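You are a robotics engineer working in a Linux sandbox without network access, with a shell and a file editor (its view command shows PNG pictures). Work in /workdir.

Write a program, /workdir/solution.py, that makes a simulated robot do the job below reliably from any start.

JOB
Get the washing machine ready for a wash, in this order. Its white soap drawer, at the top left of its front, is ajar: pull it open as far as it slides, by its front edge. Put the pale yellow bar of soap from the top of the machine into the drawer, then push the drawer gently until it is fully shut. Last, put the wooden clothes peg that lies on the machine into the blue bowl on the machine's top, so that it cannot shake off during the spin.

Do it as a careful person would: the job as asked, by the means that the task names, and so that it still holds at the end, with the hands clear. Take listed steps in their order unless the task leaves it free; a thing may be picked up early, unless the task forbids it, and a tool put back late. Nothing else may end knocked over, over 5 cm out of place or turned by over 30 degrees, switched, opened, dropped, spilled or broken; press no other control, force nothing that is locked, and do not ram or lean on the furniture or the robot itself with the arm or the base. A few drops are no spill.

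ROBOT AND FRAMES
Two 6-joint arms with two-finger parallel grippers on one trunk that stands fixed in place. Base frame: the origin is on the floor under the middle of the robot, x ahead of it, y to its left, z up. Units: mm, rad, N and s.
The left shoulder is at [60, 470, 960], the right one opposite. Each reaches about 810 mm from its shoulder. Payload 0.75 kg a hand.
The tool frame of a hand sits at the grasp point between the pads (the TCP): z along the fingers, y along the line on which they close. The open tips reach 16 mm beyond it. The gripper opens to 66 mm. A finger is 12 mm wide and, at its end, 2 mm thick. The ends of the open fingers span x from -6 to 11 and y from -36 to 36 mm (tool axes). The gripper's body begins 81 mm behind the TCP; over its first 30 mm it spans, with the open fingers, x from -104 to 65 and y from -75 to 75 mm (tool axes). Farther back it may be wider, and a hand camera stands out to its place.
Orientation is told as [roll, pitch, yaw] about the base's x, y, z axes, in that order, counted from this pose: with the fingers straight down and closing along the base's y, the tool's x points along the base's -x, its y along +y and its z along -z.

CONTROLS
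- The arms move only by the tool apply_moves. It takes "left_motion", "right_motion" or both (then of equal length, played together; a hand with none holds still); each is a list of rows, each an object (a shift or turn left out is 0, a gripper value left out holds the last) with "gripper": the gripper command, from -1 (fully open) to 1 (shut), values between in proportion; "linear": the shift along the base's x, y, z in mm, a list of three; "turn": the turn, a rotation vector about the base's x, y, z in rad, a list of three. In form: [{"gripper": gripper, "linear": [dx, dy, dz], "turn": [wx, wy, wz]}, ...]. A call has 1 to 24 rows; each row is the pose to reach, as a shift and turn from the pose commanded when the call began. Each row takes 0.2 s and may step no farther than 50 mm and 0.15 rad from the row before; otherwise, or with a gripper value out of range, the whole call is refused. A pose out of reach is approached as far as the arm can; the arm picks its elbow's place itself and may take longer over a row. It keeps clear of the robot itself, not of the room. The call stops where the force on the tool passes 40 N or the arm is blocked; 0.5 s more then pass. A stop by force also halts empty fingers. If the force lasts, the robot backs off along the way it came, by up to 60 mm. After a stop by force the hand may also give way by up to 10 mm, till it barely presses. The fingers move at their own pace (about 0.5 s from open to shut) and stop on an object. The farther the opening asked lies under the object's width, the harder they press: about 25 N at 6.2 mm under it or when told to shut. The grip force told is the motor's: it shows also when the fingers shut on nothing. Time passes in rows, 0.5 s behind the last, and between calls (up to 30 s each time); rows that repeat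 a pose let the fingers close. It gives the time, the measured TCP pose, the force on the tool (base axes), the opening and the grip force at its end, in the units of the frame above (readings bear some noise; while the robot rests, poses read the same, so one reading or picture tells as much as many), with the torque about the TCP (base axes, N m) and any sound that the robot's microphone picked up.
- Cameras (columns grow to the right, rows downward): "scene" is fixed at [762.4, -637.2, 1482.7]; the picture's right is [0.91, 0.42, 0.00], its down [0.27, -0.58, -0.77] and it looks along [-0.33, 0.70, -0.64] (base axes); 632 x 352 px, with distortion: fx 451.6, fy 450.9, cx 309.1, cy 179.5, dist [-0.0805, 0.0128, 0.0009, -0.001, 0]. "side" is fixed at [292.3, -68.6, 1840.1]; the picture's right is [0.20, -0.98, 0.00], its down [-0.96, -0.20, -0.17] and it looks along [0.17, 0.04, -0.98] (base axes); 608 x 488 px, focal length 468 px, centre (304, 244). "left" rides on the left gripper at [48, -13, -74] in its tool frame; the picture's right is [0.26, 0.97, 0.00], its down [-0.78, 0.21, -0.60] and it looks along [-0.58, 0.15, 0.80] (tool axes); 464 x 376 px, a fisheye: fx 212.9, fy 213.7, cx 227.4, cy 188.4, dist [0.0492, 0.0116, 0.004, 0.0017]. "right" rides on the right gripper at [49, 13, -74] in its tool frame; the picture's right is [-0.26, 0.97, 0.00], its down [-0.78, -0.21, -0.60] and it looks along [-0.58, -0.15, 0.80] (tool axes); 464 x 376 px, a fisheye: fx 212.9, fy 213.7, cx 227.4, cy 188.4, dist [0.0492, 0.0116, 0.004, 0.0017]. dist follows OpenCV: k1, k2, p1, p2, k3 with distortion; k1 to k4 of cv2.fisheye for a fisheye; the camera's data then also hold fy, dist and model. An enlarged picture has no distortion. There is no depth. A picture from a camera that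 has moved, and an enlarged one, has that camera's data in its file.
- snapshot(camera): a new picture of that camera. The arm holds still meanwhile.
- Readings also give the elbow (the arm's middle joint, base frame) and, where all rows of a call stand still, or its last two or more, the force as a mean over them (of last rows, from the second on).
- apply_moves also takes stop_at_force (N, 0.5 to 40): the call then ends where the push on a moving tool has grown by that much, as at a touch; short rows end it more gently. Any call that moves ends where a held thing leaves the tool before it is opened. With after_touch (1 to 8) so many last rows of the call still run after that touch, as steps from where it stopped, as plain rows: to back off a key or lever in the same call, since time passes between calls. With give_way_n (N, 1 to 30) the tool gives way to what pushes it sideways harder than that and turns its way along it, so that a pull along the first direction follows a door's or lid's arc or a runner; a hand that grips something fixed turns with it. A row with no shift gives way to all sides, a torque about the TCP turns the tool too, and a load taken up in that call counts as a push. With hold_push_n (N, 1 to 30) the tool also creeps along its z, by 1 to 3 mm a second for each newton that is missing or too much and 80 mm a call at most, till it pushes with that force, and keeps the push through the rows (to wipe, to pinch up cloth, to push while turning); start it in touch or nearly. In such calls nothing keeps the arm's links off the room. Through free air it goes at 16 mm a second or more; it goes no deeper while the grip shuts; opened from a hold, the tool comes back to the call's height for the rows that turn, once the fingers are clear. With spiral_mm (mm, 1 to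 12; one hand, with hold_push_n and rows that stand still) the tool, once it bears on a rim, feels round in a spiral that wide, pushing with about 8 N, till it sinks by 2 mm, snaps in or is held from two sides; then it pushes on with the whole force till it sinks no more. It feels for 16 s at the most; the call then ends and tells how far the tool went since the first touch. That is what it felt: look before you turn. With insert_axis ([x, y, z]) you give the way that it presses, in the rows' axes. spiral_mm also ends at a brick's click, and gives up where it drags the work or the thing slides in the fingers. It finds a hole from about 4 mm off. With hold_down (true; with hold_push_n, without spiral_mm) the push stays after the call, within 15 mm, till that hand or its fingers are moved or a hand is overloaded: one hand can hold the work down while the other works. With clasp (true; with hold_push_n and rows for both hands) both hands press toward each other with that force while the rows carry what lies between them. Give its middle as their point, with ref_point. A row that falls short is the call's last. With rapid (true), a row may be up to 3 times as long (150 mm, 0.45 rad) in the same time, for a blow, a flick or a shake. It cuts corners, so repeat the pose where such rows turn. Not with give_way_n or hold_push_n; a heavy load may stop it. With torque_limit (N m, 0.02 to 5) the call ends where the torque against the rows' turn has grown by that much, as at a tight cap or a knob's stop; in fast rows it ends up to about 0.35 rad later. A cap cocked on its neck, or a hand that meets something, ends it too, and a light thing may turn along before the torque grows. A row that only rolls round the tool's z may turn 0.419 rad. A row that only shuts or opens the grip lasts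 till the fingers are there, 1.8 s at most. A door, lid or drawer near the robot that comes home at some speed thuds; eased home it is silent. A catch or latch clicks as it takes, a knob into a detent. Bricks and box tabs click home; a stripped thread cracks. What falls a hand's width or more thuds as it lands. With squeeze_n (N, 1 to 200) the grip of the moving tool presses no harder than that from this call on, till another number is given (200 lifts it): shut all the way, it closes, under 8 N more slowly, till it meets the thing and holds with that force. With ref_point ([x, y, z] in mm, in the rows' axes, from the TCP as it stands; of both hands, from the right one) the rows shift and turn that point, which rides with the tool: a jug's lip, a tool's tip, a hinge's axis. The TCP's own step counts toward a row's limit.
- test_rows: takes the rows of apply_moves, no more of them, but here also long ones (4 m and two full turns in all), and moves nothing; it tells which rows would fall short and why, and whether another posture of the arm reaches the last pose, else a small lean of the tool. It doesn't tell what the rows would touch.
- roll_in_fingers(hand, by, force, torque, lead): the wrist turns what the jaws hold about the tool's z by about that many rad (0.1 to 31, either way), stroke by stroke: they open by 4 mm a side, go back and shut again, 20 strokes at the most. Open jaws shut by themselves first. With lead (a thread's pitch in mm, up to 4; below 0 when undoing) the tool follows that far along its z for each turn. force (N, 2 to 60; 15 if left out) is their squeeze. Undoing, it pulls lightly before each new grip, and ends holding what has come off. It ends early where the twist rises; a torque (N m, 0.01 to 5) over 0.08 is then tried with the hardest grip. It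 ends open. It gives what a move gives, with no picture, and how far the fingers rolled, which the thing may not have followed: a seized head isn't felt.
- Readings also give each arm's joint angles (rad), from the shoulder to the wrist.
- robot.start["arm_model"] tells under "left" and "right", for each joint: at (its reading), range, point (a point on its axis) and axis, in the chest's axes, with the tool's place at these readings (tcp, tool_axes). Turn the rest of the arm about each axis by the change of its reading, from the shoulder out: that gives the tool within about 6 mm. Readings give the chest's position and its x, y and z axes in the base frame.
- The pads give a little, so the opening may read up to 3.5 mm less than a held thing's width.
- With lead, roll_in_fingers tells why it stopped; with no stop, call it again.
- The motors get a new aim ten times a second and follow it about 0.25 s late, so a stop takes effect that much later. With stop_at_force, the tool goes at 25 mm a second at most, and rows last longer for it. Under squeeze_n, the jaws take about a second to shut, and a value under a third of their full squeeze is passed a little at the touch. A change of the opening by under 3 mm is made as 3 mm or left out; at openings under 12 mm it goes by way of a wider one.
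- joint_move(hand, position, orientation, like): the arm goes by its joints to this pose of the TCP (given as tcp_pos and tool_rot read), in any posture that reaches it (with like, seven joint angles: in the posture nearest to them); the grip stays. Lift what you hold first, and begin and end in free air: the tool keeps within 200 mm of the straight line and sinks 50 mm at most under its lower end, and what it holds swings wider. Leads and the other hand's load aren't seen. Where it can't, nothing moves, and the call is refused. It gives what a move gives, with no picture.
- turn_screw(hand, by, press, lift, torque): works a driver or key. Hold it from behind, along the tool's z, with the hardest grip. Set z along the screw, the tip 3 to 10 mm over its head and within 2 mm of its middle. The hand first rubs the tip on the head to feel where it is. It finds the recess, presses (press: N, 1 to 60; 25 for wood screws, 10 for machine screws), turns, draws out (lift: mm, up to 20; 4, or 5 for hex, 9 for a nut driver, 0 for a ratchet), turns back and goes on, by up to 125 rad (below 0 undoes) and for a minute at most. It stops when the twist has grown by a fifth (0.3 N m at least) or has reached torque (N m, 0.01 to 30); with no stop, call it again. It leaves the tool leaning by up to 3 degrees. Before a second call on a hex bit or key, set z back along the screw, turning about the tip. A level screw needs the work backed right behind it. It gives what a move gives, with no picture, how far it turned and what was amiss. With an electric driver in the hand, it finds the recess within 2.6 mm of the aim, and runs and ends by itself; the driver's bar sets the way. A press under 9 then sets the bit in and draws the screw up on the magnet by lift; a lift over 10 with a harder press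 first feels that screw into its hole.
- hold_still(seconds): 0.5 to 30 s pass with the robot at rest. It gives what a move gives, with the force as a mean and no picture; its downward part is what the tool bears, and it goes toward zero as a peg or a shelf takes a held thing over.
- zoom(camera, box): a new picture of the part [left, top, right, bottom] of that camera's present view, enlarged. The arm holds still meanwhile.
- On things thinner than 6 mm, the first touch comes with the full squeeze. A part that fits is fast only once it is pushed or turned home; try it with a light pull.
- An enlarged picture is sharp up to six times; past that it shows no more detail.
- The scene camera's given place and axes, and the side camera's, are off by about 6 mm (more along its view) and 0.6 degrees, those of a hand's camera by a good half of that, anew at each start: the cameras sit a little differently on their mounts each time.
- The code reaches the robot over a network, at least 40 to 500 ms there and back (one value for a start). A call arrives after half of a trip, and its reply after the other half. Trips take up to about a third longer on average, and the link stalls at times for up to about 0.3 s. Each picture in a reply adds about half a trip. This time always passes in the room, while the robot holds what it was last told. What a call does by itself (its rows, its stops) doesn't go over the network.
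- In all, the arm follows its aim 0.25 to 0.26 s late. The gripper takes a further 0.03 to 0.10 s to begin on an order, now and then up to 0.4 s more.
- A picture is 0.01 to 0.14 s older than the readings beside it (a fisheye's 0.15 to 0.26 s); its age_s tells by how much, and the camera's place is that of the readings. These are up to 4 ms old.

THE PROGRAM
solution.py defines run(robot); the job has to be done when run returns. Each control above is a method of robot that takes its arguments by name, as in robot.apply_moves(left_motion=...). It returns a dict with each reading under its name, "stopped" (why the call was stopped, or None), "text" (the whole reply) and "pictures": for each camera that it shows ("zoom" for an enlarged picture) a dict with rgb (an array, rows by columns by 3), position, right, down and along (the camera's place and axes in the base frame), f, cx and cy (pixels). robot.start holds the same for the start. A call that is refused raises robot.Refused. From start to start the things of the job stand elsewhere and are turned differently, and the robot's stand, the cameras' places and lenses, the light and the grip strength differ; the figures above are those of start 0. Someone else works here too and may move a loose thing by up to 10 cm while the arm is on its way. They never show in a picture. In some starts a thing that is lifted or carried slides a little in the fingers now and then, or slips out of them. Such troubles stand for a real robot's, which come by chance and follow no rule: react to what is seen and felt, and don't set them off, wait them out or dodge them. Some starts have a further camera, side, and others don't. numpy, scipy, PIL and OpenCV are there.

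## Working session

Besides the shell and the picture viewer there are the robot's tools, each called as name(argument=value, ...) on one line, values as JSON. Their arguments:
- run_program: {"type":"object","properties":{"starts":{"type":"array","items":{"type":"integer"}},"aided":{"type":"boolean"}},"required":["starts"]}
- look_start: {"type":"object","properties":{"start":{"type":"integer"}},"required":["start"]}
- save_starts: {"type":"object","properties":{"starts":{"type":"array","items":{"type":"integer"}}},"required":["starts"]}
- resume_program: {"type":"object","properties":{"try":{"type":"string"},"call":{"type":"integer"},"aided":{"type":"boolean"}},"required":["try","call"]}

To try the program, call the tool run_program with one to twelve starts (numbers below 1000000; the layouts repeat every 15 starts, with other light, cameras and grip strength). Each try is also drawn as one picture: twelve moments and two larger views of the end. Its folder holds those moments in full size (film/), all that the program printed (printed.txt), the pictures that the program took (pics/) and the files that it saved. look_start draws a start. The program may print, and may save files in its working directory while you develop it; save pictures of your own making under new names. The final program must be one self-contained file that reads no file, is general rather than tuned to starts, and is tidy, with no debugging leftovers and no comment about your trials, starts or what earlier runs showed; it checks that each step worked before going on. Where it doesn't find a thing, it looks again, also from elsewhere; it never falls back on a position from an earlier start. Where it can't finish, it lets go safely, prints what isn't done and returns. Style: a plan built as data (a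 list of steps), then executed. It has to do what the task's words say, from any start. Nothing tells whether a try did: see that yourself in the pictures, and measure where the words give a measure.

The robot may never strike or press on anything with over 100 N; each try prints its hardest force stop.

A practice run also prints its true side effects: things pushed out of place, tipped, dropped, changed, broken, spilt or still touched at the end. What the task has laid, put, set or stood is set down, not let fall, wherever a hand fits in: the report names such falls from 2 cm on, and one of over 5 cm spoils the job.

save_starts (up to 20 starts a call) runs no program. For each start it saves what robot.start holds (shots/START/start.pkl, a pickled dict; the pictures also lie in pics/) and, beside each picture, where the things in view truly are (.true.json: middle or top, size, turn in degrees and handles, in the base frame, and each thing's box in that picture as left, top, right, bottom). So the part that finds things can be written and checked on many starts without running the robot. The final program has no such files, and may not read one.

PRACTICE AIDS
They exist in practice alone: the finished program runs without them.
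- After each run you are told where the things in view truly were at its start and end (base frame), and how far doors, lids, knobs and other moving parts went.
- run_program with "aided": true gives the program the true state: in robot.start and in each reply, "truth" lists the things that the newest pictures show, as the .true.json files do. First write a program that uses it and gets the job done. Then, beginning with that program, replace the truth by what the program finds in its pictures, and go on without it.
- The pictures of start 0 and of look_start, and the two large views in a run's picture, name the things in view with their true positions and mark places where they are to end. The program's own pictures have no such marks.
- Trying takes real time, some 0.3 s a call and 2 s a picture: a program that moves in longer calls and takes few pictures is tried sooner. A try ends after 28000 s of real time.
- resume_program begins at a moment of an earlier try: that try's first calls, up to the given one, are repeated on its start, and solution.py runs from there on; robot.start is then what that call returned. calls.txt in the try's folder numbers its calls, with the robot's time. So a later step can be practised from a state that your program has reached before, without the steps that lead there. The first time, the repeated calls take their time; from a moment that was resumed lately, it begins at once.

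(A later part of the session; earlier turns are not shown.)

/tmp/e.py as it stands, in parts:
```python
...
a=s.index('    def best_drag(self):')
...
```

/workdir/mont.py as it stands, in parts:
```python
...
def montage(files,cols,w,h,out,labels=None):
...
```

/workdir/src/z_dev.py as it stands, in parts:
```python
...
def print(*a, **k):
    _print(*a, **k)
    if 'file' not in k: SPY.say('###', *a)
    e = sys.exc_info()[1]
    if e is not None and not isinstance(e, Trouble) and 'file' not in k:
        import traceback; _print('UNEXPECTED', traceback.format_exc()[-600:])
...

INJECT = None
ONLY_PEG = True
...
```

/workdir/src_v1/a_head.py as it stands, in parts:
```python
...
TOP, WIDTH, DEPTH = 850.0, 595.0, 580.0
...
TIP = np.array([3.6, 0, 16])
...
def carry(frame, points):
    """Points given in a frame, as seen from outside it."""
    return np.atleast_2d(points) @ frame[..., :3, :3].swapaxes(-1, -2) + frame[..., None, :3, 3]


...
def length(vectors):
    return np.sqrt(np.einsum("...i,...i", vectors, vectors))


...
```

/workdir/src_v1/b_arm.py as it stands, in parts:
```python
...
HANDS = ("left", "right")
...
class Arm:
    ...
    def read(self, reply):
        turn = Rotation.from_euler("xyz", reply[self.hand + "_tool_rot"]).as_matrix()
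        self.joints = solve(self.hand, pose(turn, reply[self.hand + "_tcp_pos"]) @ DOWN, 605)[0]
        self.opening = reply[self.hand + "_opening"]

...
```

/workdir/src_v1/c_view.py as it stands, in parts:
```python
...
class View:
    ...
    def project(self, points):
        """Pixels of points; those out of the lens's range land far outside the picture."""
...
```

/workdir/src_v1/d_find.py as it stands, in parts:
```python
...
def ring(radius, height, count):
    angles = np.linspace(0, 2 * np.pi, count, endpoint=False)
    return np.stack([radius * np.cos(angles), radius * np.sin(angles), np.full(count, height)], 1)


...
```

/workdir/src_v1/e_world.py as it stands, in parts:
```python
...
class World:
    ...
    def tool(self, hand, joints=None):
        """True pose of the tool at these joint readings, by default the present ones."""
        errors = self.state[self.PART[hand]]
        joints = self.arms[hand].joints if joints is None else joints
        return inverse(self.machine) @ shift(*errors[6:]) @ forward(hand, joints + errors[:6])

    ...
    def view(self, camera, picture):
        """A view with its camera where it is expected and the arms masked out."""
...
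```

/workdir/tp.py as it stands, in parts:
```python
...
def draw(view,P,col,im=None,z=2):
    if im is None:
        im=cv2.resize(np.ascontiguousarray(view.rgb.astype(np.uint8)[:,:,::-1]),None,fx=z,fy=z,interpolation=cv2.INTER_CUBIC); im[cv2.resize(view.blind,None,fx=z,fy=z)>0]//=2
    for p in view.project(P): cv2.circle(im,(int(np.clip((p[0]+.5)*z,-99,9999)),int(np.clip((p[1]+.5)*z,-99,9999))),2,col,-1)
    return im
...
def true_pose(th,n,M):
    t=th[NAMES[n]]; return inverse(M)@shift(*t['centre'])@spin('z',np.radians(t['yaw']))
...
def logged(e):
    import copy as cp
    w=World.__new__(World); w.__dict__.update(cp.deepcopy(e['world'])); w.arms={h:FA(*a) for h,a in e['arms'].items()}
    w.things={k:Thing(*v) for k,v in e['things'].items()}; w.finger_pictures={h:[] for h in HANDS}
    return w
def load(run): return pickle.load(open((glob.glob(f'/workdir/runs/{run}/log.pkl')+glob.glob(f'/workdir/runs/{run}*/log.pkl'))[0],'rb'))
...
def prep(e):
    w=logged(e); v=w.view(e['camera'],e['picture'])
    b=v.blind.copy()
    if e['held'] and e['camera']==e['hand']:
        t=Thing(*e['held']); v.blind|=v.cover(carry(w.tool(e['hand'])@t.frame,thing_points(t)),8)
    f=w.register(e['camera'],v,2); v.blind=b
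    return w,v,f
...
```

```bash
cd /workdir; ls runs/*/log.pkl | tail -30; sed -n 50,70p tp.py; cat mont.py
```

```text
runs/028_start63/log.pkl
runs/028_start64/log.pkl
runs/028_start65/log.pkl
runs/028_start67/log.pkl
runs/028_start68/log.pkl
runs/028_start69/log.pkl
runs/028_start72/log.pkl
runs/028_start73/log.pkl
runs/028_start74/log.pkl
runs/029_start72/log.pkl
runs/029_start75/log.pkl
runs/029_start76/log.pkl
runs/029_start77/log.pkl
runs/029_start78/log.pkl
runs/029_start79/log.pkl
runs/029_start83/log.pkl
runs/029_start85/log.pkl
runs/029_start88/log.pkl
runs/029_start89/log.pkl
runs/030_start81/log.pkl
runs/030_start84/log.pkl
runs/030_start90/log.pkl
runs/033_start222/log.pkl
runs/034_start222/log.pkl
runs/036_start222/log.pkl
runs/037_start222/log.pkl
runs/038_start92/log.pkl
runs/038_start94/log.pkl
runs/038_start96/log.pkl
runs/039_start222/log.pkl
def crop_thing(e,name,half=110,z=2):
    w,v,f=prep(e); T=true_pose(e['truth'],name,e['M']); u=v.project(T[:3,3][None])[0].astype(int)
    t=np.clip(tints(v)[name]*170,0,255).astype(np.uint8)
    a=np.ascontiguousarray(v.rgb.astype(np.uint8)[:,:,::-1]); b=cv2.cvtColor(t,cv2.COLOR_GRAY2BGR); b[v.blind>0,0]=120
    u=np.clip(u,0,[v.rgb.shape[1],v.rgb.shape[0]])
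    cut=lambda im: np.pad(im,((half,half),(half,half),(0,0)))[u[1]:u[1]+2*half,u[0]:u[0]+2*half]
    return np.vstack([cut(a),cut(b)])
import cv2,numpy as np,sys
def montage(files,cols,w,h,out,labels=None):
    ims=[]
    for i,f in enumerate(files):
        im=cv2.imread(f) if isinstance(f,str) else f
        if im is None: im=np.zeros((h,w,3),np.uint8)
        s=min(w/im.shape[1],h/im.shape[0])
        im=cv2.resize(im,None,fx=s,fy=s,interpolation=cv2.INTER_AREA if s<1 else cv2.INTER_CUBIC)
        c=np.zeros((h,w,3),np.uint8); c[:im.shape[0],:im.shape[1]]=im[:h,:w]
        if labels: cv2.putText(c,str(labels[i]),(4,16),0,0.55,(0,255,0),2)
        ims.append(c)
    while len(ims)%cols: ims.append(np.zeros((h,w,3),np.uint8))
    cv2.imwrite(out,np.vstack([np.hstack(ims[i:i+cols]) for i in range(0,len(ims),cols)]))
```

```bash
cd /workdir; cat > t32.py <<'EOF'
exec(open('tp.py').read())
c=[]
for f in sorted(glob.glob('runs/029_*/log.pkl')):
    for e in pickle.load(open(f,'rb')):
        if e['camera'] not in HANDS or e['M'] is None or e['held'] or e['n']<20: continue
        w=logged(e); v=w.view(e['camera'],e['picture']); B=true_pose(e['truth'],'bowl',e['M'])[:3,3]
        d=v.eye-B; u=v.project(B[None])[0]
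        if 40<u[0]<420 and 40<u[1]<330 and length(d)<290 and not v.blind[int(u[1]),int(u[0])]: c.append((d[2]/length(d[:2]),f,e,length(d)))
c.sort(key=lambda t:t[0]); ims=[]; lab=[]
for el,f,e,d in c[:6]:
    w,v,fit=prep(e); B=true_pose(e['truth'],'bowl',e['M'])[:3,3]; B[2]=TOP
    P=np.vstack([B+ring(22+np.sqrt(48**2-max(49-h,0)**2),h,24) for h in (2,10,20,35,52)])
    z=5; im=cv2.resize(np.ascontiguousarray(v.rgb.astype(np.uint8)[:,:,::-1]),None,fx=z,fy=z,interpolation=cv2.INTER_CUBIC)
    im=draw(v,P,(0,0,255),im,z); u=(v.project((B+(0,0,25))[None])[0]*z).astype(int)
    ims.append(np.pad(im,((400,400),(400,400),(0,0)))[u[1]:u[1]+800,u[0]:u[0]+800]); lab.append(f'{el:.2f} {d:.0f}')
montage(ims,3,420,420,'view/a.png',lab)
EOF
python3 t32.py
```

```text
(no output)
```

View /workdir/view/a.png

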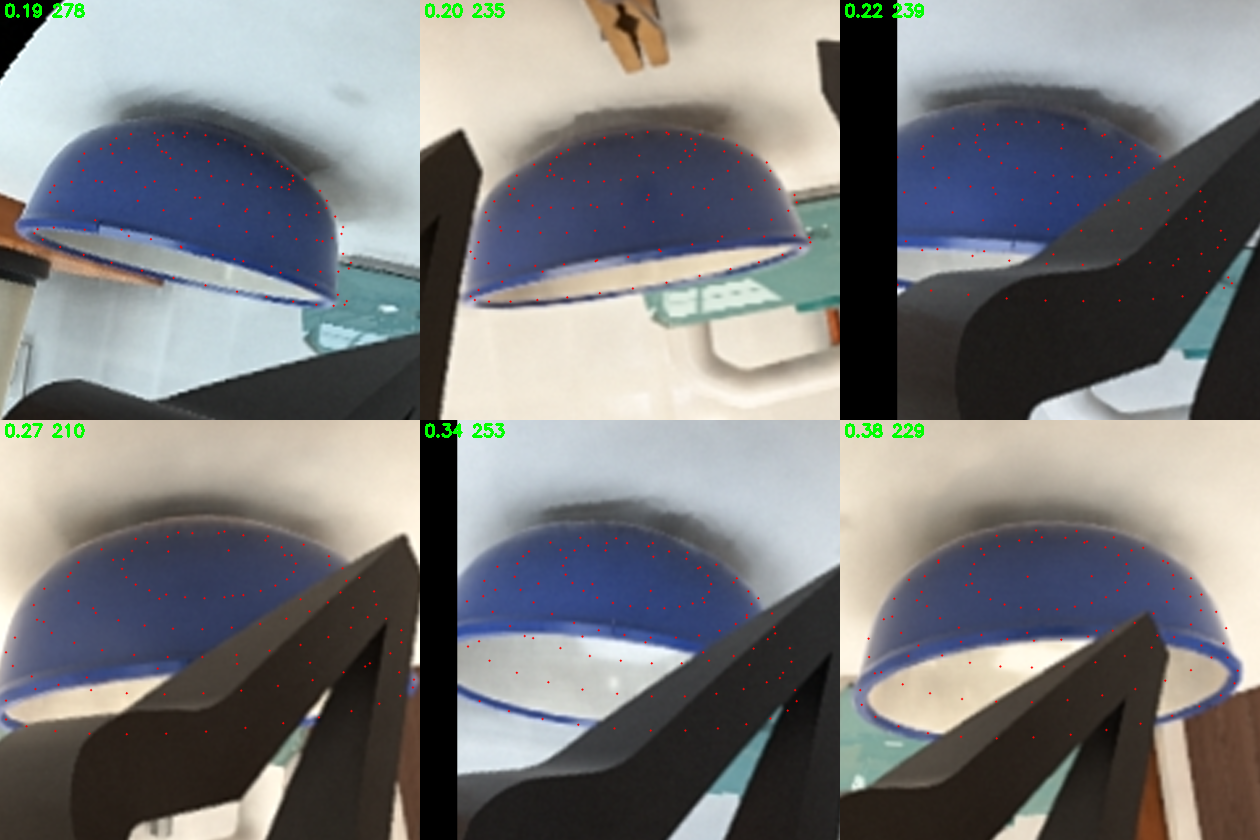

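```bash
cd /workdir; ls -d runs/0[12]* runs/03[012]* | wc -l; for f in runs/*/printed.txt; do if grep -q "slipped\|missed\|NOT done" $f; then echo "$f: $(grep -h "slipped\|missed\|NOT done" $f | cut -c1-70 | sort | uniq -c | tr '\n' ';' | sed 's/  */ /g')"; fi; done | cut -c1-230
```

```text
119
runs/014_start0/printed.txt:  1 put the peg into the bowl: the peg slipped out of the fingers;
runs/014_start3/printed.txt:  1 put the soap into the drawer: the soap slipped out of the fingers;
runs/017_start4/printed.txt:  2 put the peg into the bowl: the fingers missed the peg;
runs/017_start9/printed.txt:  1 put the soap into the drawer: the soap slipped out of the fingers;
runs/018_start14/printed.txt:  1 NOT done: push the drawer shut; 1 NOT done: put the peg into the bowl;
runs/019_start0/printed.txt:  1 put the soap into the drawer: the soap slipped out of the fingers;
runs/019_start11/printed.txt:  1 put the soap into the drawer: the soap slipped out of the fingers;
runs/021_start1/printed.txt:  1 NOT done: push the drawer shut; 1 NOT done: put the peg into the bowl; 1 put the soap into the drawer: the soap slipped out of the fingers;
runs/021_start12/printed.txt:  1 NOT done: push the drawer shut; 1 NOT done: put the peg into the bowl;
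runs/023_start46/printed.txt:  1 put the soap into the drawer: the soap slipped out of the fingers;
runs/023_start49/printed.txt:  3 put the soap into the drawer: the soap slipped out of the fingers;
runs/023_start58/printed.txt:  1 put the soap into the drawer: the soap slipped out of the fingers;
runs/026_start51/printed.txt:  1 NOT done: put the peg into the bowl;
runs/026_start55/printed.txt:  1 put the soap into the drawer: the soap slipped out of the fingers;
runs/028_start64/printed.txt:  1 put the soap into the drawer: the soap slipped out of the fingers;
runs/028_start67/printed.txt:  1 put the soap into the drawer: the soap slipped out of the fingers;
runs/028_start68/printed.txt:  1 put the soap into the drawer: the soap slipped out of the fingers;
runs/028_start72/printed.txt:  1 NOT done: put the peg into the bowl; 2 put the peg into the bowl: the peg slipped out of the fingers;
runs/029_start72/printed.txt:  3 put the soap into the drawer: the soap slipped out of the fingers;
runs/029_start77/printed.txt:  2 put the soap into the drawer: the soap slipped out of the fingers;
runs/029_start88/printed.txt:  1 put the soap into the drawer: the soap slipped out of the fingers;
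runs/030_start81/printed.txt:  1 NOT done: push the drawer shut; 1 NOT done: put the peg into the bowl; 1 NOT done: put the soap into the drawer;
runs/030_start84/printed.txt:  1 NOT done: put the peg into the bowl;
runs/030_start90/printed.txt:  1 NOT done: put the peg into the bowl;
runs/031_start210/printed.txt:  1 put the soap into the drawer: the soap slipped out of the fingers;
runs/032_start222/printed.txt:  1 NOT done: put the peg into the bowl; 1 put the peg into the bowl: the peg slipped out of the fingers;
runs/033_start222/printed.txt:  1 put the soap into the drawer: the soap slipped out of the fingers;
runs/036_start222/printed.txt:  1 NOT done: find the machine and the things on it; 1 NOT done: put the peg into the bowl;
runs/037_start222/printed.txt:  1 NOT done: put the peg into the bowl;
runs/039_start222/printed.txt:  1 NOT done: put the peg into the bowl;
```

```bash
cd /workdir; cat runs/028_start72/printed.txt; grep -n "###" runs/028_start72/dev.txt | cut -c1-120; ls runs/032_start222; cat runs/032_start222/printed.txt; sed -n 78,118p runs/032_start222/calls.txt | cut -c1-200
```

```text
done: find the machine and the things on it
done: pull the soap drawer fully open
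done: put the soap into the drawer
done: push the drawer shut
put the peg into the bowl: the peg slipped out of the fingers
put the peg into the bowl: the peg slipped out of the fingers
put the peg into the bowl: no hand can take the peg where it lies
put the peg into the bowl: no hand can take the peg where it lies
put the peg into the bowl: no hand can take the peg where it lies
put the peg into the bowl: no hand can take the peg where it lies
put the peg into the bowl: no hand can take the peg where it lies
NOT done: put the peg into the bowl
7:[5 t8] ### done: find the machine and the things on it
33:[31 t68] ### done: pull the soap drawer fully open
88:[69 t144] ### done: put the soap into the drawer
110:[90 t187] ### done: push the drawer shut
126:[102 t215] ### put the peg into the bowl: the peg slipped out of the fingers
153:[122 t250] ### put the peg into the bowl: the peg slipped out of the fingers
159:[126 t252] ### put the peg into the bowl: no hand can take the peg where it lies
164:[129 t252] ### put the peg into the bowl: no hand can take the peg where it lies
169:[132 t252] ### put the peg into the bowl: no hand can take the peg where it lies
179:[139 t278] ### put the peg into the bowl: no hand can take the peg where it lies
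184:[142 t278] ### put the peg into the bowl: no hand can take the peg where it lies
185:[142 t278] ### NOT done: put the peg into the bowl
calls.txt
film
film.png
pics
printed.txt
solution.py
done: find the machine and the things on it
done: pull the soap drawer fully open
done: put the soap into the drawer
done: push the drawer shut
put the peg into the bowl: the peg slipped out of the fingers
put the peg into the bowl: no hand can take the peg where it lies
put the peg into the bowl: no hand can take the peg where it lies
put the peg into the bowl: no hand can take the peg where it lies
put the peg into the bowl: no hand can take the peg where it lies
put the peg into the bowl: no hand can take the peg where it lies
put the peg into the bowl: no hand can take the peg where it lies
NOT done: put the peg into the bowl
78 159.3 s apply_moves
79 160.7 s apply_moves
80 162.4 s apply_moves
81 164.0 s apply_moves
82 165.6 s apply_moves
83 167.3 s apply_moves
84 172.7 s apply_moves
85 173.9 s apply_moves
86 175.3 s apply_moves
87 176.8 s apply_moves
88 178.4 s apply_moves
89 179.8 s apply_moves
90 181.3 s apply_moves
91 182.7 s apply_moves
92 184.8 s apply_moves
93 187.2 s apply_moves
94 188.6 s apply_moves
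95 188.7 s snapshot
96 198.8 s apply_moves
97 198.9 s snapshot
98 200.5 s apply_moves
99 202.8 s apply_moves
100 202.9 s snapshot
101 205.0 s apply_moves
102 206.6 s apply_moves
103 208.4 s apply_moves
104 209.8 s apply_moves
105 211.8 s apply_moves
106 213.1 s apply_moves
107 214.7 s apply_moves
108 214.8 s snapshot
109 221.1 s apply_moves
110 222.5 s apply_moves
111 222.7 s snapshot
112 222.9 s snapshot
113 223.4 s snapshot
114 223.9 s snapshot
115 229.8 s snapshot
116 230.1 s snapshot
117 230.4 s snapshot
118 230.7 s snapshot
```

```bash
cd /workdir; ./dv 028_start72 90 126; cat > t33.py <<'EOF'
import glob
from mont import montage
fs=sorted(glob.glob('runs/032_start222/pics/*.png')); print(fs[-22:])
EOF
python3 t33.py
```

```text
[90] look right 50/54 sl 14/15 ch [-0.9 -0.7 -1.7] [-0.1 0.2 0.2] d 0.0/0.0
[90] ### done: push the drawer shut
[90] PICK peg right cost 14.5 turn -169 y0.00 l1.05 r0.00 [-25. 0. -0.7]
[91] travel right [-30.8 -125.7 961.7] y-0.69 l1.05 r-0.00 miss [-0.2 -2.3 0.4] span 496
[92] look right 32/38 sl 0/0 ch [0.3 3.2 -1.] [0.8 -0.3 0.4] d 0.0/0.0
[92] spot peg 1 [42.2, -192. , 853.7]), (72.0, 13.0, 10.0), 'err [-3.4 2.5 -1.3] -0 tilt 0')
[93] grip 46 -> 46.1
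[94] glide r [-5.4 -145.9 931.7] miss [0.2 -0.4 -1.2] F [-10. -16.8 2.9]
[95] look right 29/33 sl 0/0 ch [-0.2 -0.1 -0.9] [-0.1 0.3 -0.] d 0.0/0.0
[95] spot peg 1 [42.6, -191.8, 853.7]), (72.0, 13.0, 10.0), 'err [-3. 2.7 -1.3] -0 tilt 0')
[96] glide r [17.7 -164.6 930.7] miss [-0.8 -0.2 -0.1] F [-12.3 -18.6 1.1]
[97] glide r [17.7 -164.6 914.1] miss [0.4 1.7 0.1] F [0.7 4.5 6.5]
[98] glide r [17.7 -164.6 897.4] miss [0.7 -0.4 0.2] F [-0.3 1.4 4.8]
[99] glide r [17.7 -164.6 880.7] miss [-0.6 -0.7 0.4] F [-0.4 -1.2 4.7]
[100] glide r [17.7 -164.6 860.] miss [-1. -3. -2.8] T F [0.2 0.6 6.6]
[101] grip 0 -> 11.3
[102] STOP  5 (right hand): the held thing left the tool; the commanded pose is now the measured one [] {}
[102] ### put the peg into the bowl: the peg slipped out of the fingers
[103] glide r [20.1 -161.1 893.1] miss [0.1 0.1 0.2] T F [3.3 9.2 -0.7]
[104] grip 16.0 -> 16.0
[105] glide r [19.9 -161.5 930.] miss [0.7 0.2 6.] F [-0.5 -1.1 -9.4]
[106] grip 66.0 -> 66.1
[107] look scene 30/37 sl 1/3 ch [-0. -0.1 0.] [-0. 0. -0.] d 0.0/0.0
[108] look right 24/29 sl 0/0 ch [-0.4 -0.1 -0.8] [-0.1 0.2 -0.1] d 0.0/0.0
[109] look left 19/32 sl 4/7 ch [0.5 0.9 -0.9] [0.3 0.1 0.5] d 0.0/0.0
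[109] spot peg 3 [46.9, -182.8, 853.8]), (72.0, 13.0, 10.0), 'err [-2.3 2.5 -1.2] -0 tilt 0')
[109] PICK peg right cost 13.5 turn 180 y0.00 l1.05 r0.00 [-25. 0. -0.7]
[110] travel right [-28. -119.9 961.9] y-0.70 l1.05 r0.00 miss [1. 0.5 0.6] span 501
[111] look right 35/39 sl 0/0 ch [-0.2 0.9 0.1] [0. -0. 0.1] d 0.0/0.0
[111] spot peg 1 [48.3, -184.1, 855.3]), (72.0, 13.0, 10.0), 'err [-0.8 1.2 0.3] 0 tilt 0')
[112] grip 46 -> 46.1
[113] glide r [-2.7 -141.3 933.4] miss [-0.1 -0.7 -0.8] F [-9.5 -16.9 1.8]
[114] look right 32/35 sl 0/0 ch [0.2 0. 0.1] [-0. -0.1 0.] d 0.0/0.0
[114] spot peg 1 [47. , -183.2, 854.6]), (72.0, 13.0, 10.0), 'err [-2.2 2.1 -0.4] -0 tilt 0')
[115] glide r [18.7 -159.3 931.1] miss [0. -0.6 1.2] F [-12.2 -19.3 1.3]
[116] glide r [18.7 -159.3 908.3] miss [0.6 0.8 2.7] F [-3.4 -8.8 3.6]
[117] glide r [18.7 -159.3 886.6] miss [-0.9 0.7 -3.] F [1.4 3.1 4.7]
[118] glide r [18.7 -159.3 860.9] miss [-0.4 0.9 -2.3] T F [-1.6 0. 6.5]
[119] grip 0 -> 11.3
[120] glide r [19.4 -160.1 893.3] miss [-1.5 -0.8 -0.9] F [3.9 8.5 -8.6]
[121] look right 29/33 sl 0/0 ch [-0.1 0.2 -0.7] [-0.1 0.1 0.1] d 0.0/0.0
[121] held y0.00 l1.05 r0.00 [-23.9 0. -0.7] err [-2.5 1.8 -2.1] -0 tilt 0
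[121] REST True [126.5 -355.8 882.3] tilt 10 y-0.23 l0.87 r0.00
[122] STOP  6 (right hand): the held thing left the tool; the commanded pose is now the measured one ['heard: thud'] {'heard': 'thud'}
[122] ### put the peg into the bowl: the peg slipped out of the fingers
[123] grip 66.0 -> 66.1
[124] look scene 29/38 sl 1/5 ch [-0.1 -0. -0.] [-0. 0. -0.] d 0.0/0.0
[125] look right 18/21 sl 0/0 ch [-0.1 -0.2 0.] [-0.1 -0. -0.] d 0.0/0.0
[126] look left 20/34 sl 5/7 ch [-0.1 0.3 -0.4] [0.1 0.1 0.1] d 0.0/0.0
[126] spot peg 3 [372.7, -545.1, 856.3]), (72.0, 13.0, 10.0), 'err [598.7 -458.1 851.3] 58 tilt 0')
[126] ### put the peg into the bowl: no hand can take the peg where it lies
['runs/032_start222/pics/139_left.png', 'runs/032_start222/pics/140_side.png', 'runs/032_start222/pics/141_scene.png', 'runs/032_start222/pics/142_right.png', 'runs/032_start222/pics/143_left.png', 'runs/032_start222/pics/144_side.png', 'runs/032_start222/pics/145_scene.png', 'runs/032_start222/pics/146_right.png', 'runs/032_start222/pics/147_left.png', 'runs/032_start222/pics/148_side.png', 'runs/032_start222/pics/149_scene.png', 'runs/032_start222/pics/150_right.png', 'runs/032_start222/pics/151_left.png', 'runs/032_start222/pics/152_side.png', 'runs/032_start222/pics/153_scene.png', 'runs/032_start222/pics/154_right.png', 'runs/032_start222/pics/155_left.png', 'runs/032_start222/pics/156_side.png', 'runs/032_start222/pics/157_scene.png', 'runs/032_start222/pics/158_right.png', 'runs/032_start222/pics/159_left.png', 'runs/032_start222/pics/160_side.png']
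```

```bash
cd /workdir; ls runs/032_start222/pics | grep png | sed -n 20,48p | tr '\n' ' '; echo; for f in runs/02[3-9]_*/dev.txt runs/030*/dev.txt; do echo "$(echo $f | cut -d/ -f2) L$(( $(echo $f | sed 's/.*start\([0-9]*\).*/\1/') % 15 )) $(grep "PICK peg" $f | sed 's/.* l\([-0-9.]*\) r\([-0-9.]*\) \[ *\([-0-9.]*\).*/l\1 r\2 o\3/' | uniq | tr '\n' ';') $(grep -c 'soap slipped' $f) $(grep -c 'peg slipped' $f)"; done | sort -k2,2V | cut -c1-130
```

```text
079_left.png 083_left.png 093_left.png 097_right.png 118_right.png 121_right.png 124_right.png 133_right.png 137_scene.png 138_right.png 139_left.png 140_side.png 141_scene.png 142_right.png 143_left.png 144_side.png 145_scene.png 146_right.png 147_left.png 148_side.png 149_scene.png 150_right.png 151_left.png 152_side.png 153_scene.png 154_right.png 155_left.png 156_side.png 157_scene.png 
028_start60 L0 l0.60 r0.00 o0.;l1.05 r0.00 o-25.; 0 0
029_start75 L0 l0.75 r0.00 o0.;l1.05 r0.00 o-25.; 0 0
030_start90 L0 l0.60 r0.00 o0.;l1.05 r0.00 o-25.; 0 0
023_start46 L1 l0.30 r0.00 o0.;l1.05 r0.00 o-25.; 1 0
024_start46 L1 l0.30 r0.00 o0.;l1.05 r0.00 o-25.; 0 0
028_start61 L1 l0.45 r0.00 o0.;l1.05 r0.00 o-25.; 0 0
029_start76 L1 l0.45 r0.00 o0.;l1.05 r0.00 o-25.; 0 0
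023_start47 L2 l0.60 r0.00 o0.; 0 0
025_start47 L2 l0.60 r0.00 o0.; 0 0
026_start47 L2 l0.60 r0.00 o0.; 0 0
028_start62 L2 l0.75 r0.00 o0.; 0 0
029_start77 L2 l0.60 r0.00 o-13.; 2 0
028_start63 L3 l0.30 r0.20 o-25.; 0 0
029_start78 L3 l0.45 r0.00 o0.; 0 0
023_start49 L4 l0.60 r0.00 o0.;l0.90 r0.00 o0.; 3 0
028_start64 L4 l0.60 r0.00 o0.;l0.90 r0.00 o0.; 1 0
029_start79 L4 l0.60 r0.00 o0.;l0.90 r0.00 o0.; 0 0
028_start65 L5 l0.45 r0.00 o0.; 0 0
023_start51 L6 l0.90 r0.00 o0.; 0 0
024_start51 L6 l0.90 r0.00 o0.; 0 0
025_start51 L6 l0.90 r0.00 o0.; 0 0
026_start51 L6 l0.90 r0.00 o0.; 0 0
030_start81 L6  0 0
023_start52 L7 l0.30 r0.00 o0.; 0 0
025_start52 L7 l0.30 r0.00 o0.; 0 0
026_start52 L7 l0.30 r0.00 o0.; 0 0
028_start67 L7 l0.30 r0.00 o0.; 1 0
023_start53 L8 l1.05 r0.00 o-25.; 0 0
024_start53 L8 l1.05 r0.00 o-25.; 0 0
025_start53 L8 l1.05 r0.00 o-25.; 0 0
026_start53 L8 l1.05 r0.00 o-25.; 0 0
028_start68 L8 l1.05 r0.00 o-25.; 1 0
029_start83 L8 l1.05 r0.00 o-25.; 0 0
023_start54 L9 l0.30 r0.00 o0.; 0 0
024_start54 L9 l0.30 r0.00 o0.; 0 0
028_start69 L9 l0.30 r0.00 o0.; 0 0
030_start84 L9 l0.30 r0.00 o0.; 0 0
023_start55 L10 l0.15 r0.00 o0.; 0 0
025_start55 L10 l0.15 r0.00 o0.; 0 0
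026_start55 L10 l0.15 r0.00 o0.; 1 0
029_start85 L10 l0.15 r0.00 o0.; 0 0
023_start56 L11 l0.75 r0.00 o0.; 0 0
024_start56 L11 l0.75 r0.00 o0.; 0 0
028_start72 L12 l1.05 r0.00 o-25.; 0 2
029_start72 L12 l0.60 r0.00 o13.; 3 0
023_start58 L13 l0.60 r0.00 o0.; 1 0
025_start58 L13 l0.60 r0.00 o0.; 0 0
028_start73 L13 l0.45 r0.00 o13.; 0 0
029_start88 L13 l0.60 r0.00 o0.; 1 0
028_start74 L14 l1.05 r0.00 o-25.; 0 0
029_start89 L14 l1.05 r0.00 o-25.; 0 0
```

```bash
cd /workdir; python3 - <<'EOF'
from mont import montage
fs=[f'runs/032_start222/pics/{n}_right.png' for n in (118,121,124,133,138)]+['runs/032_start222/pics/140_side.png']
montage(fs,3,464,376,'view/a.png',[f[-13:] for f in fs])
EOF
./dv 029_start72 0 400 | grep "PICK\|REST\|###\|held" | tail -22; ./dv 033_start222 0 400 | grep "PICK\|REST\|###" | tail -12
```

```text
[47] ### put the soap into the drawer: the soap slipped out of the fingers
[55] PICK soap left cost 1.5 turn 0 y0.00 l-0.30 r0.00 [-9. 0. -7.1]
[63] STOP  5 (left hand): the held thing left the tool; the commanded pose is now the measured one [] {}
[63] ### put the soap into the drawer: the soap slipped out of the fingers
[71] PICK soap left cost 1.5 turn 0 y0.00 l-0.30 r0.00 [-9. 0. -7.1]
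[80] held y0.01 l-0.28 r0.04 [-8. 0.7 -8.] err [-6.3 -2.1 2.5] 0 tilt 0
[80] REST True [-92. -68.3 761.6] tilt 11 y-1.56 l-0.08 r0.03
[82] STOP  14 (left hand): the held thing left the tool; the commanded pose is now the measured one [] {}
[82] ### put the soap into the drawer: the soap slipped out of the fingers
[90] PICK soap left cost 0.5 turn 180 y0.00 l-0.00 r0.00 [0. 0. -8.5]
[99] held y0.01 l0.01 r0.00 [-2.4 0.1 -9.8] err [-3.8 -2.4 0.1] -1 tilt 0
[99] REST True [-92. -68.3 756.1] tilt 0 y-1.56 l0.01 r0.00
[101] held y0.00 l0.01 r0.00 [-2.6 0.2 -10.2] err [-3.2 -5.2 0.6] -1 tilt 1
[101] REST True [-92. -68.3 756.1] tilt 0 y-1.57 l0.01 r0.00
[109] ### done: put the soap into the drawer
[131] ### done: push the drawer shut
[131] PICK peg right cost 14.4 turn -157 y0.00 l0.60 r0.00 [13. 0. -2.2]
[142] held y0.00 l0.60 r0.00 [14.6 0. -2.2] err [-5.3 2.4 -3.3] -1 tilt 0
[142] REST True [99.4 -353.2 896.3] tilt 24 y-0.23 l1.02 r-0.00
[144] held y0.00 l0.60 r0.00 [14.6 0. -2.2] err [-6.4 2. -2.2] 0 tilt 23
[144] REST True [99.1 -352.3 896.3] tilt 24 y-0.23 l1.02 r0.00
[151] ### done: put the peg into the bowl
[33] PICK soap left turn 180 y0.00 l0.60 r0.00 [0. 0. -5.7]
[44] REST False [100. -75. 867.5] tilt 0 y-2.37 l0.60 r0.01
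[45] ### put the soap into the drawer: the soap slipped out of the fingers
[53] PICK soap left turn 180 y0.00 l0.30 r0.00 [9. 0. -7.1]
[62] REST True [-92. -68.3 761.6] tilt 11 y-1.58 l0.11 r0.02
[65] REST True [-92. -68.3 761.6] tilt 11 y-1.58 l0.10 r0.01
[74] ### done: put the soap into the drawer
[95] ### done: push the drawer shut
[95] PICK peg right turn -169 y0.00 l0.60 r0.20 [13. 0. 1.9]
[106] REST True [100.3 -350.9 896.5] tilt 24 y-0.52 l1.02 r0.20
[108] REST True [99.6 -352.9 896.5] tilt 24 y-0.53 l1.02 r0.20
[115] ### done: put the peg into the bowl
```

View /workdir/view/a.png

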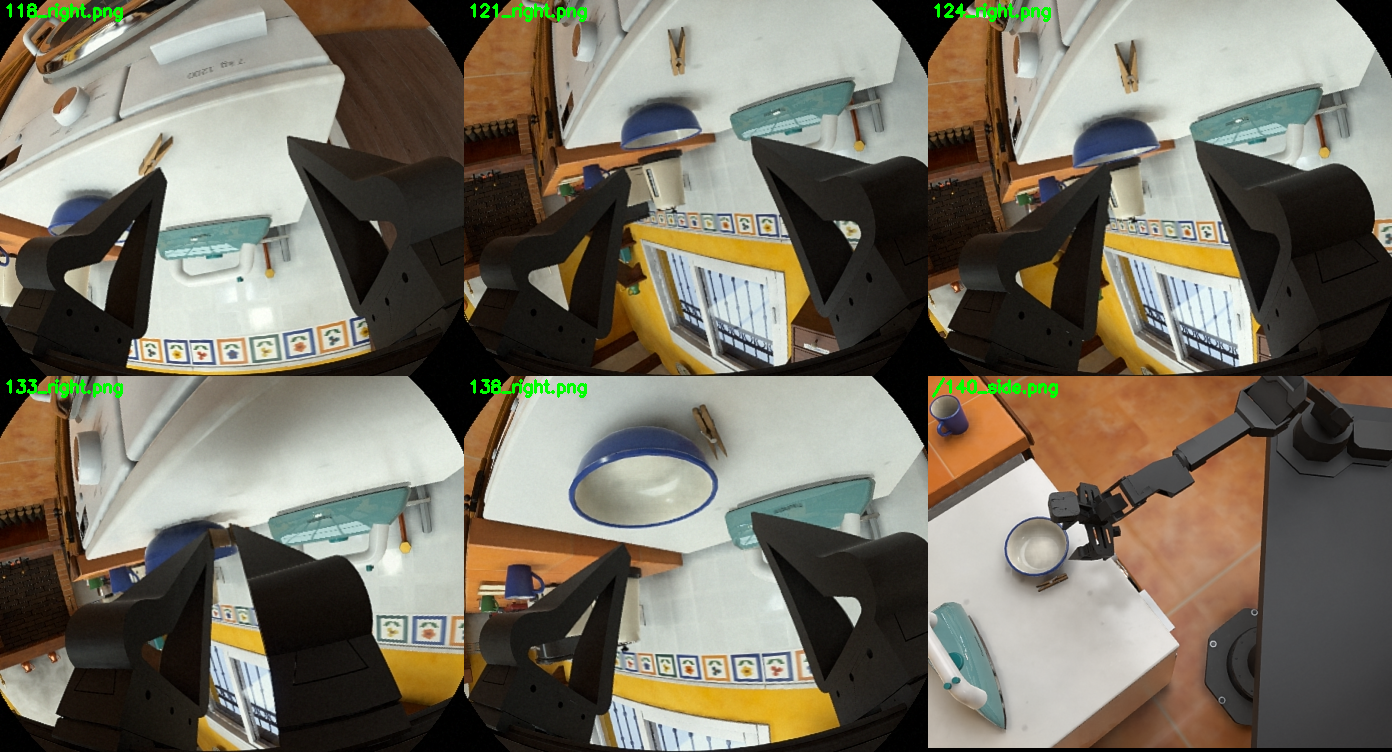

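```bash
cd /workdir; cp -r src src_sweep; cp src_v1/f_plan.py src_v1/h_job.py src/; python3 - <<'EOF'
s=open('src_v1/z_dev.py').read()
s=s[:s.index('INJECT = ')]
s+='''
PLAN = [PLAN[0], PLAN[3], PLAN[4]]
_grips = grips
def grips(thing):
    tools, costs = _grips(thing)
    if thing.name == 'peg':
        keep = (carry(tools, TIP)[:, 0, 0] < -20) & (tools[:, 0, 2] > 0.85) & (abs(tools[:, 1, 2]) < 0.01)
        return tools[keep], costs[keep] - 3
    return tools, costs
NO_SIDE = False
'''
open('src/z_dev.py','w').write(s)
EOF
./build.sh dev; cat > t34.py <<'EOF'
exec(open('tp.py').read())
ims=[];lab=[]
for r in ('028_start60','029_start75','023_start46','029_start76','028_start68','029_start83','028_start74','029_start89','028_start72'):
    L=[e for e in load(r) if e['camera'] in HANDS and e['camera']==e['hand']]
    k=[i for i,e in enumerate(L) if abs(e['arms'][e['hand']][1]-46)<2 and i+1<len(L) and L[i+1]['held'] and L[i+1]['held'][0]=='peg'][-1]
    e=L[k]; w,v,f=prep(e); T=true_pose(e['truth'],'peg',e['M']); u=v.project(T[:3,3][None])[0].astype(int)
    cut=lambda im,u,h=55: np.ascontiguousarray(np.pad(im[:,:,::-1],((h,h),(h,h),(0,0)))[u[1]:u[1]+2*h,u[0]:u[0]+2*h]).astype(np.uint8)
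    ims.append(cut(v.rgb,u)); lab.append(r)
    e=L[k+1]; w,v,f=prep(e); u=v.project(carry(w.tool(e['hand']),TIP))[0].astype(int); ims.append(cut(v.rgb,u)); lab.append('')
montage(ims,6,230,230,'view/a.png',lab)
EOF
python3 t34.py
```

```text
1679 solution.py
```

View /workdir/view/a.png

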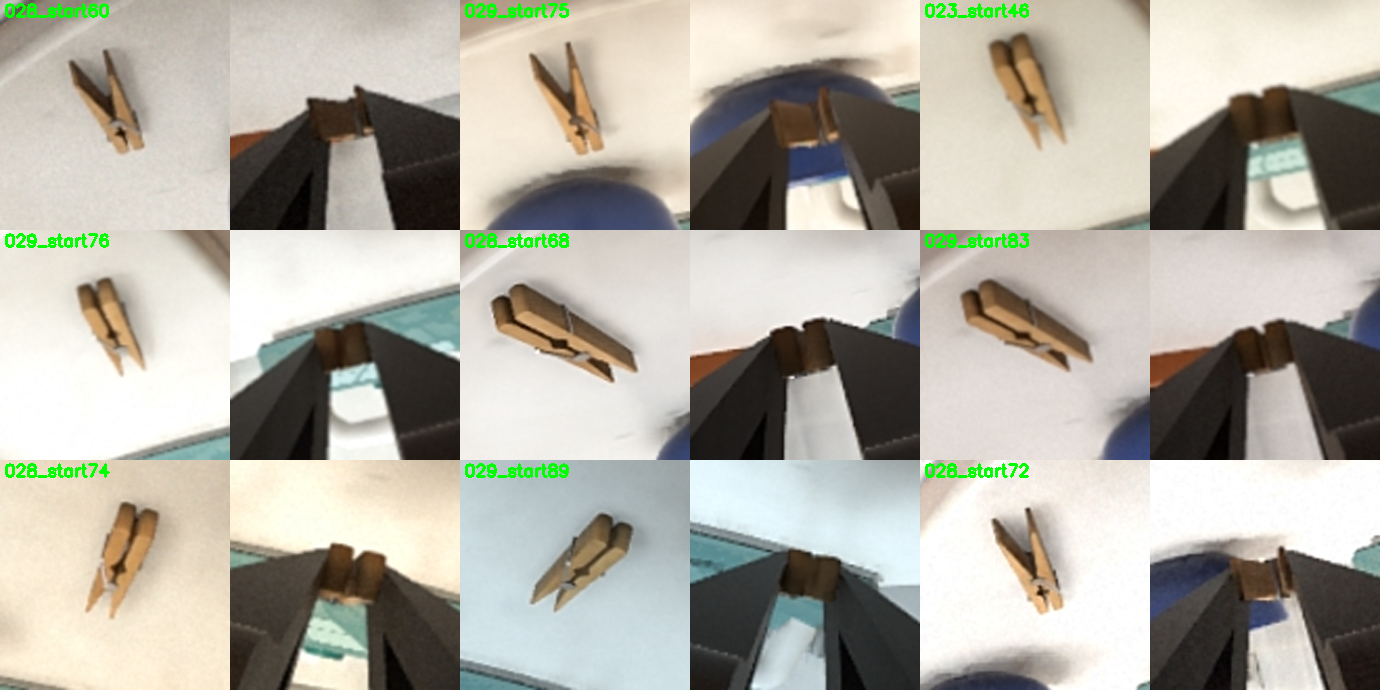

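run_program(starts=[72,222,12,27,42,57,87], aided=true)

```text
start 72: the program ran to its end; ended at 150 s after 73 calls; force stops 0; side effects: none; picture: runs/040_start72/film.png
truly, at the start (base frame, mm): washing machine soap drawer middle [461.0, 44.0, 770.0], slid to 40.0 (shut 0.0, open 200.0); home-made soap bar middle [618.0, 173.0, 867.0], turned 5.0 degrees; clothes peg middle [522.0, -11.0, 855.0], turned -6.0 degrees; bowl middle [692.0, -72.0, 877.0], turned -77.0 degrees; washing machine program dial middle [552.0, -120.0, 776.0], turned to -0.0 degrees (shut 0.0, open 315.0)
truly, at the end (base frame, mm): washing machine soap drawer middle [489.0, 73.0, 770.0], slid to -0.0 (shut 0.0, open 200.0); home-made soap bar middle [618.0, 173.0, 867.0], turned 5.0 degrees; clothes peg middle [699.0, -69.0, 865.0], turned 28.0 degrees; bowl middle [692.0, -72.0, 877.0], turned -78.0 degrees
truly, parts that move: washing machine soap drawer slides from 0 (shut) to 200 (open) mm: 40 at the start, -0 to 40 on the way, -0 at the end; washing machine program dial turns from 0 (shut) to 315 (open) degrees: -0 at the start, -0 to -0 on the way, -0 at the end; washing machine power button slides from 0 (shut) to 2 (open) mm: -0 at the start, -0 to -0 on the way, -0 at the end; washing machine door turns from 0 (shut) to 130 (open) degrees: 0 at the start, 0 to 0 on the way, 0 at the end; iron heat dial turns from 0 (shut) to 270 (open) degrees: 0 at the start, 0 to 0 on the way, 0 at the end; washing machine start button slides from 0 (shut) to 2 (open) mm: -0 at the start, -0 to -0 on the way, -0 at the end
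done: find the machine and the things on it
done: push the drawer shut
done: put the peg into the bowl

start 222: the program ran to its end; ended at 94 s after 50 calls; force stops 0; side effects: none; picture: runs/040_start222/film.png
truly, at the start (base frame, mm): washing machine soap drawer middle [461.0, 44.0, 770.0], slid to 40.0 (shut 0.0, open 200.0); home-made soap bar middle [618.0, 173.0, 867.0], turned 5.0 degrees; clothes peg middle [522.0, -11.0, 855.0], turned -6.0 degrees; bowl middle [692.0, -72.0, 877.0], turned -77.0 degrees; washing machine program dial middle [552.0, -120.0, 776.0], turned to -0.0 degrees (shut 0.0, open 315.0)
truly, at the end (base frame, mm): washing machine soap drawer middle [489.0, 73.0, 770.0], slid to -0.0 (shut 0.0, open 200.0); home-made soap bar middle [618.0, 173.0, 867.0], turned 5.0 degrees; clothes peg middle [696.0, -70.0, 865.0], turned 31.0 degrees; bowl middle [689.0, -74.0, 877.0], turned -79.0 degrees
truly, parts that move: washing machine soap drawer slides from 0 (shut) to 200 (open) mm: 40 at the start, -0 to 40 on the way, -0 at the end; washing machine program dial turns from 0 (shut) to 315 (open) degrees: -0 at the start, -0 to -0 on the way, -0 at the end; washing machine power button slides from 0 (shut) to 2 (open) mm: -0 at the start, -0 to -0 on the way, -0 at the end; washing machine door turns from 0 (shut) to 130 (open) degrees: 0 at the start, 0 to 0 on the way, 0 at the end; iron heat dial turns from 0 (shut) to 270 (open) degrees: 0 at the start, 0 to 0 on the way, 0 at the end
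done: find the machine and the things on it
done: push the drawer shut
done: put the peg into the bowl

start 12: the program ran to its end; ended at 91 s after 50 calls; force stops 1, the hardest at 40 N; side effects: none; picture: runs/040_start12/film.png
truly, at the start (base frame, mm): washing machine soap drawer middle [461.0, 44.0, 770.0], slid to 40.0 (shut 0.0, open 200.0); home-made soap bar middle [618.0, 173.0, 867.0], turned 5.0 degrees; clothes peg middle [522.0, -11.0, 855.0], turned -6.0 degrees; bowl middle [692.0, -72.0, 877.0], turned -77.0 degrees; washing machine program dial middle [552.0, -120.0, 776.0], turned to -0.0 degrees (shut 0.0, open 315.0)
truly, at the end (base frame, mm): washing machine soap drawer middle [489.0, 73.0, 770.0], slid to -0.0 (shut 0.0, open 200.0); home-made soap bar middle [618.0, 173.0, 867.0], turned 5.0 degrees; clothes peg middle [694.0, -67.0, 865.0], turned 33.0 degrees; bowl middle [689.0, -74.0, 877.0], turned -82.0 degrees
truly, parts that move: washing machine soap drawer slides from 0 (shut) to 200 (open) mm: 40 at the start, -0 to 40 on the way, -0 at the end; washing machine program dial turns from 0 (shut) to 315 (open) degrees: -0 at the start, -0 to -0 on the way, -0 at the end; washing machine power button slides from 0 (shut) to 2 (open) mm: -0 at the start, -0 to -0 on the way, -0 at the end; washing machine door turns from 0 (shut) to 130 (open) degrees: 0 at the start, 0 to 0 on the way, 0 at the end; iron heat dial turns from 0 (shut) to 270 (open) degrees: 0 at the start, 0 to 0 on the way, 0 at the end; washing machine start button slides from 0 (shut) to 2 (open) mm: -0 at the start, -0 to -0 on the way, -0 at the end
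done: find the machine and the things on it
done: push the drawer shut
done: put the peg into the bowl

start 27: the program ran to its end; ended at 113 s after 48 calls; force stops 1, the hardest at 40 N; side effects: none; picture: runs/040_start27/film.png
truly, at the start (base frame, mm): washing machine soap drawer middle [461.0, 44.0, 770.0], slid to 40.0 (shut 0.0, open 200.0); home-made soap bar middle [618.0, 173.0, 867.0], turned 5.0 degrees; clothes peg middle [522.0, -11.0, 855.0], turned -6.0 degrees; bowl middle [692.0, -72.0, 877.0], turned -77.0 degrees; washing machine program dial middle [552.0, -120.0, 776.0], turned to -0.0 degrees (shut 0.0, open 315.0)
truly, at the end (base frame, mm): washing machine soap drawer middle [489.0, 73.0, 770.0], slid to -0.0 (shut 0.0, open 200.0); home-made soap bar middle [618.0, 173.0, 867.0], turned 5.0 degrees; clothes peg middle [691.0, -69.0, 865.0], turned 34.0 degrees; bowl middle [688.0, -73.0, 877.0], turned -76.0 degrees
truly, parts that move: washing machine soap drawer slides from 0 (shut) to 200 (open) mm: 40 at the start, -0 to 40 on the way, -0 at the end; washing machine program dial turns from 0 (shut) to 315 (open) degrees: -0 at the start, -0 to -0 on the way, -0 at the end; washing machine power button slides from 0 (shut) to 2 (open) mm: -0 at the start, -0 to -0 on the way, -0 at the end; washing machine door turns from 0 (shut) to 130 (open) degrees: 0 at the start, 0 to 0 on the way, 0 at the end; iron heat dial turns from 0 (shut) to 270 (open) degrees: 0 at the start, 0 to 0 on the way, 0 at the end; washing machine start button slides from 0 (shut) to 2 (open) mm: -0 at the start, -0 to -0 on the way, -0 at the end
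done: find the machine and the things on it
done: push the drawer shut
done: put the peg into the bowl

start 42: the program ran to its end; ended at 91 s after 50 calls; force stops 0; side effects: none; picture: runs/040_start42/film.png
truly, at the start (base frame, mm): washing machine soap drawer middle [461.0, 44.0, 770.0], slid to 40.0 (shut 0.0, open 200.0); home-made soap bar middle [618.0, 173.0, 867.0], turned 5.0 degrees; clothes peg middle [522.0, -11.0, 855.0], turned -6.0 degrees; bowl middle [692.0, -72.0, 877.0], turned -77.0 degrees; washing machine program dial middle [552.0, -120.0, 776.0], turned to -0.0 degrees (shut 0.0, open 315.0)
truly, at the end (base frame, mm): washing machine soap drawer middle [489.0, 73.0, 770.0], slid to -0.0 (shut 0.0, open 200.0); home-made soap bar middle [618.0, 173.0, 867.0], turned 5.0 degrees; clothes peg middle [695.0, -71.0, 865.0], turned 32.0 degrees; bowl middle [690.0, -74.0, 877.0], turned -78.0 degrees
truly, parts that move: washing machine soap drawer slides from 0 (shut) to 200 (open) mm: 40 at the start, -0 to 40 on the way, -0 at the end; washing machine program dial turns from 0 (shut) to 315 (open) degrees: -0 at the start, -0 to -0 on the way, -0 at the end; washing machine power button slides from 0 (shut) to 2 (open) mm: -0 at the start, -0 to -0 on the way, -0 at the end; washing machine door turns from 0 (shut) to 130 (open) degrees: 0 at the start, 0 to 0 on the way, 0 at the end; iron heat dial turns from 0 (shut) to 270 (open) degrees: 0 at the start, 0 to 0 on the way, 0 at the end; washing machine start button slides from 0 (shut) to 2 (open) mm: -0 at the start, -0 to -0 on the way, -0 at the end
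done: find the machine and the things on it
done: push the drawer shut
done: put the peg into the bowl

start 57: the program ran to its end; ended at 91 s after 49 calls; force stops 0; side effects: none; picture: runs/040_start57/film.png
truly, at the start (base frame, mm): washing machine soap drawer middle [461.0, 44.0, 770.0], slid to 40.0 (shut 0.0, open 200.0); home-made soap bar middle [618.0, 173.0, 867.0], turned 5.0 degrees; clothes peg middle [522.0, -11.0, 855.0], turned -6.0 degrees; bowl middle [692.0, -72.0, 877.0], turned -77.0 degrees
truly, at the end (base frame, mm): washing machine soap drawer middle [489.0, 73.0, 770.0], slid to 0.0 (shut 0.0, open 200.0); home-made soap bar middle [618.0, 173.0, 867.0], turned 5.0 degrees; clothes peg middle [694.0, -72.0, 865.0], turned 33.0 degrees; bowl middle [688.0, -75.0, 877.0], turned -78.0 degrees
truly, parts that move: washing machine soap drawer slides from 0 (shut) to 200 (open) mm: 40 at the start, 0 to 40 on the way, 0 at the end; washing machine program dial turns from 0 (shut) to 315 (open) degrees: -0 at the start, -0 to -0 on the way, -0 at the end; washing machine power button slides from 0 (shut) to 2 (open) mm: -0 at the start, -0 to -0 on the way, -0 at the end; washing machine door turns from 0 (shut) to 130 (open) degrees: 0 at the start, 0 to 0 on the way, 0 at the end; iron heat dial turns from 0 (shut) to 270 (open) degrees: 0 at the start, 0 to 0 on the way, 0 at the end; washing machine start button slides from 0 (shut) to 2 (open) mm: -0 at the start, -0 to -0 on the way, -0 at the end
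done: find the machine and the things on it
done: push the drawer shut
done: put the peg into the bowl

start 87: the program ran to its end; ended at 117 s after 70 calls; force stops 0; side effects: none; picture: runs/040_start87/film.png
truly, at the start (base frame, mm): washing machine soap drawer middle [461.0, 44.0, 770.0], slid to 40.0 (shut 0.0, open 200.0); home-made soap bar middle [618.0, 173.0, 867.0], turned 5.0 degrees; clothes peg middle [522.0, -11.0, 855.0], turned -6.0 degrees; bowl middle [692.0, -72.0, 877.0], turned -77.0 degrees; washing machine program dial middle [552.0, -120.0, 776.0], turned to -0.0 degrees (shut 0.0, open 315.0)
truly, at the end (base frame, mm): washing machine soap drawer middle [489.0, 73.0, 770.0], slid to 0.0 (shut 0.0, open 200.0); home-made soap bar middle [618.0, 173.0, 867.0], turned 5.0 degrees; clothes peg middle [694.0, -67.0, 865.0], turned 32.0 degrees; bowl middle [690.0, -72.0, 877.0], turned -78.0 degrees
truly, parts that move: washing machine soap drawer slides from 0 (shut) to 200 (open) mm: 40 at the start, 0 to 40 on the way, 0 at the end; washing machine program dial turns from 0 (shut) to 315 (open) degrees: -0 at the start, -0 to -0 on the way, -0 at the end; washing machine power button slides from 0 (shut) to 2 (open) mm: -0 at the start, -0 to -0 on the way, -0 at the end; washing machine door turns from 0 (shut) to 130 (open) degrees: 0 at the start, 0 to 0 on the way, 0 at the end; iron heat dial turns from 0 (shut) to 270 (open) degrees: 0 at the start, 0 to 0 on the way, 0 at the end; washing machine start button slides from 0 (shut) to 2 (open) mm: -0 at the start, -0 to -0 on the way, -0 at the end
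done: find the machine and the things on it
done: push the drawer shut
done: put the peg into the bowl
```

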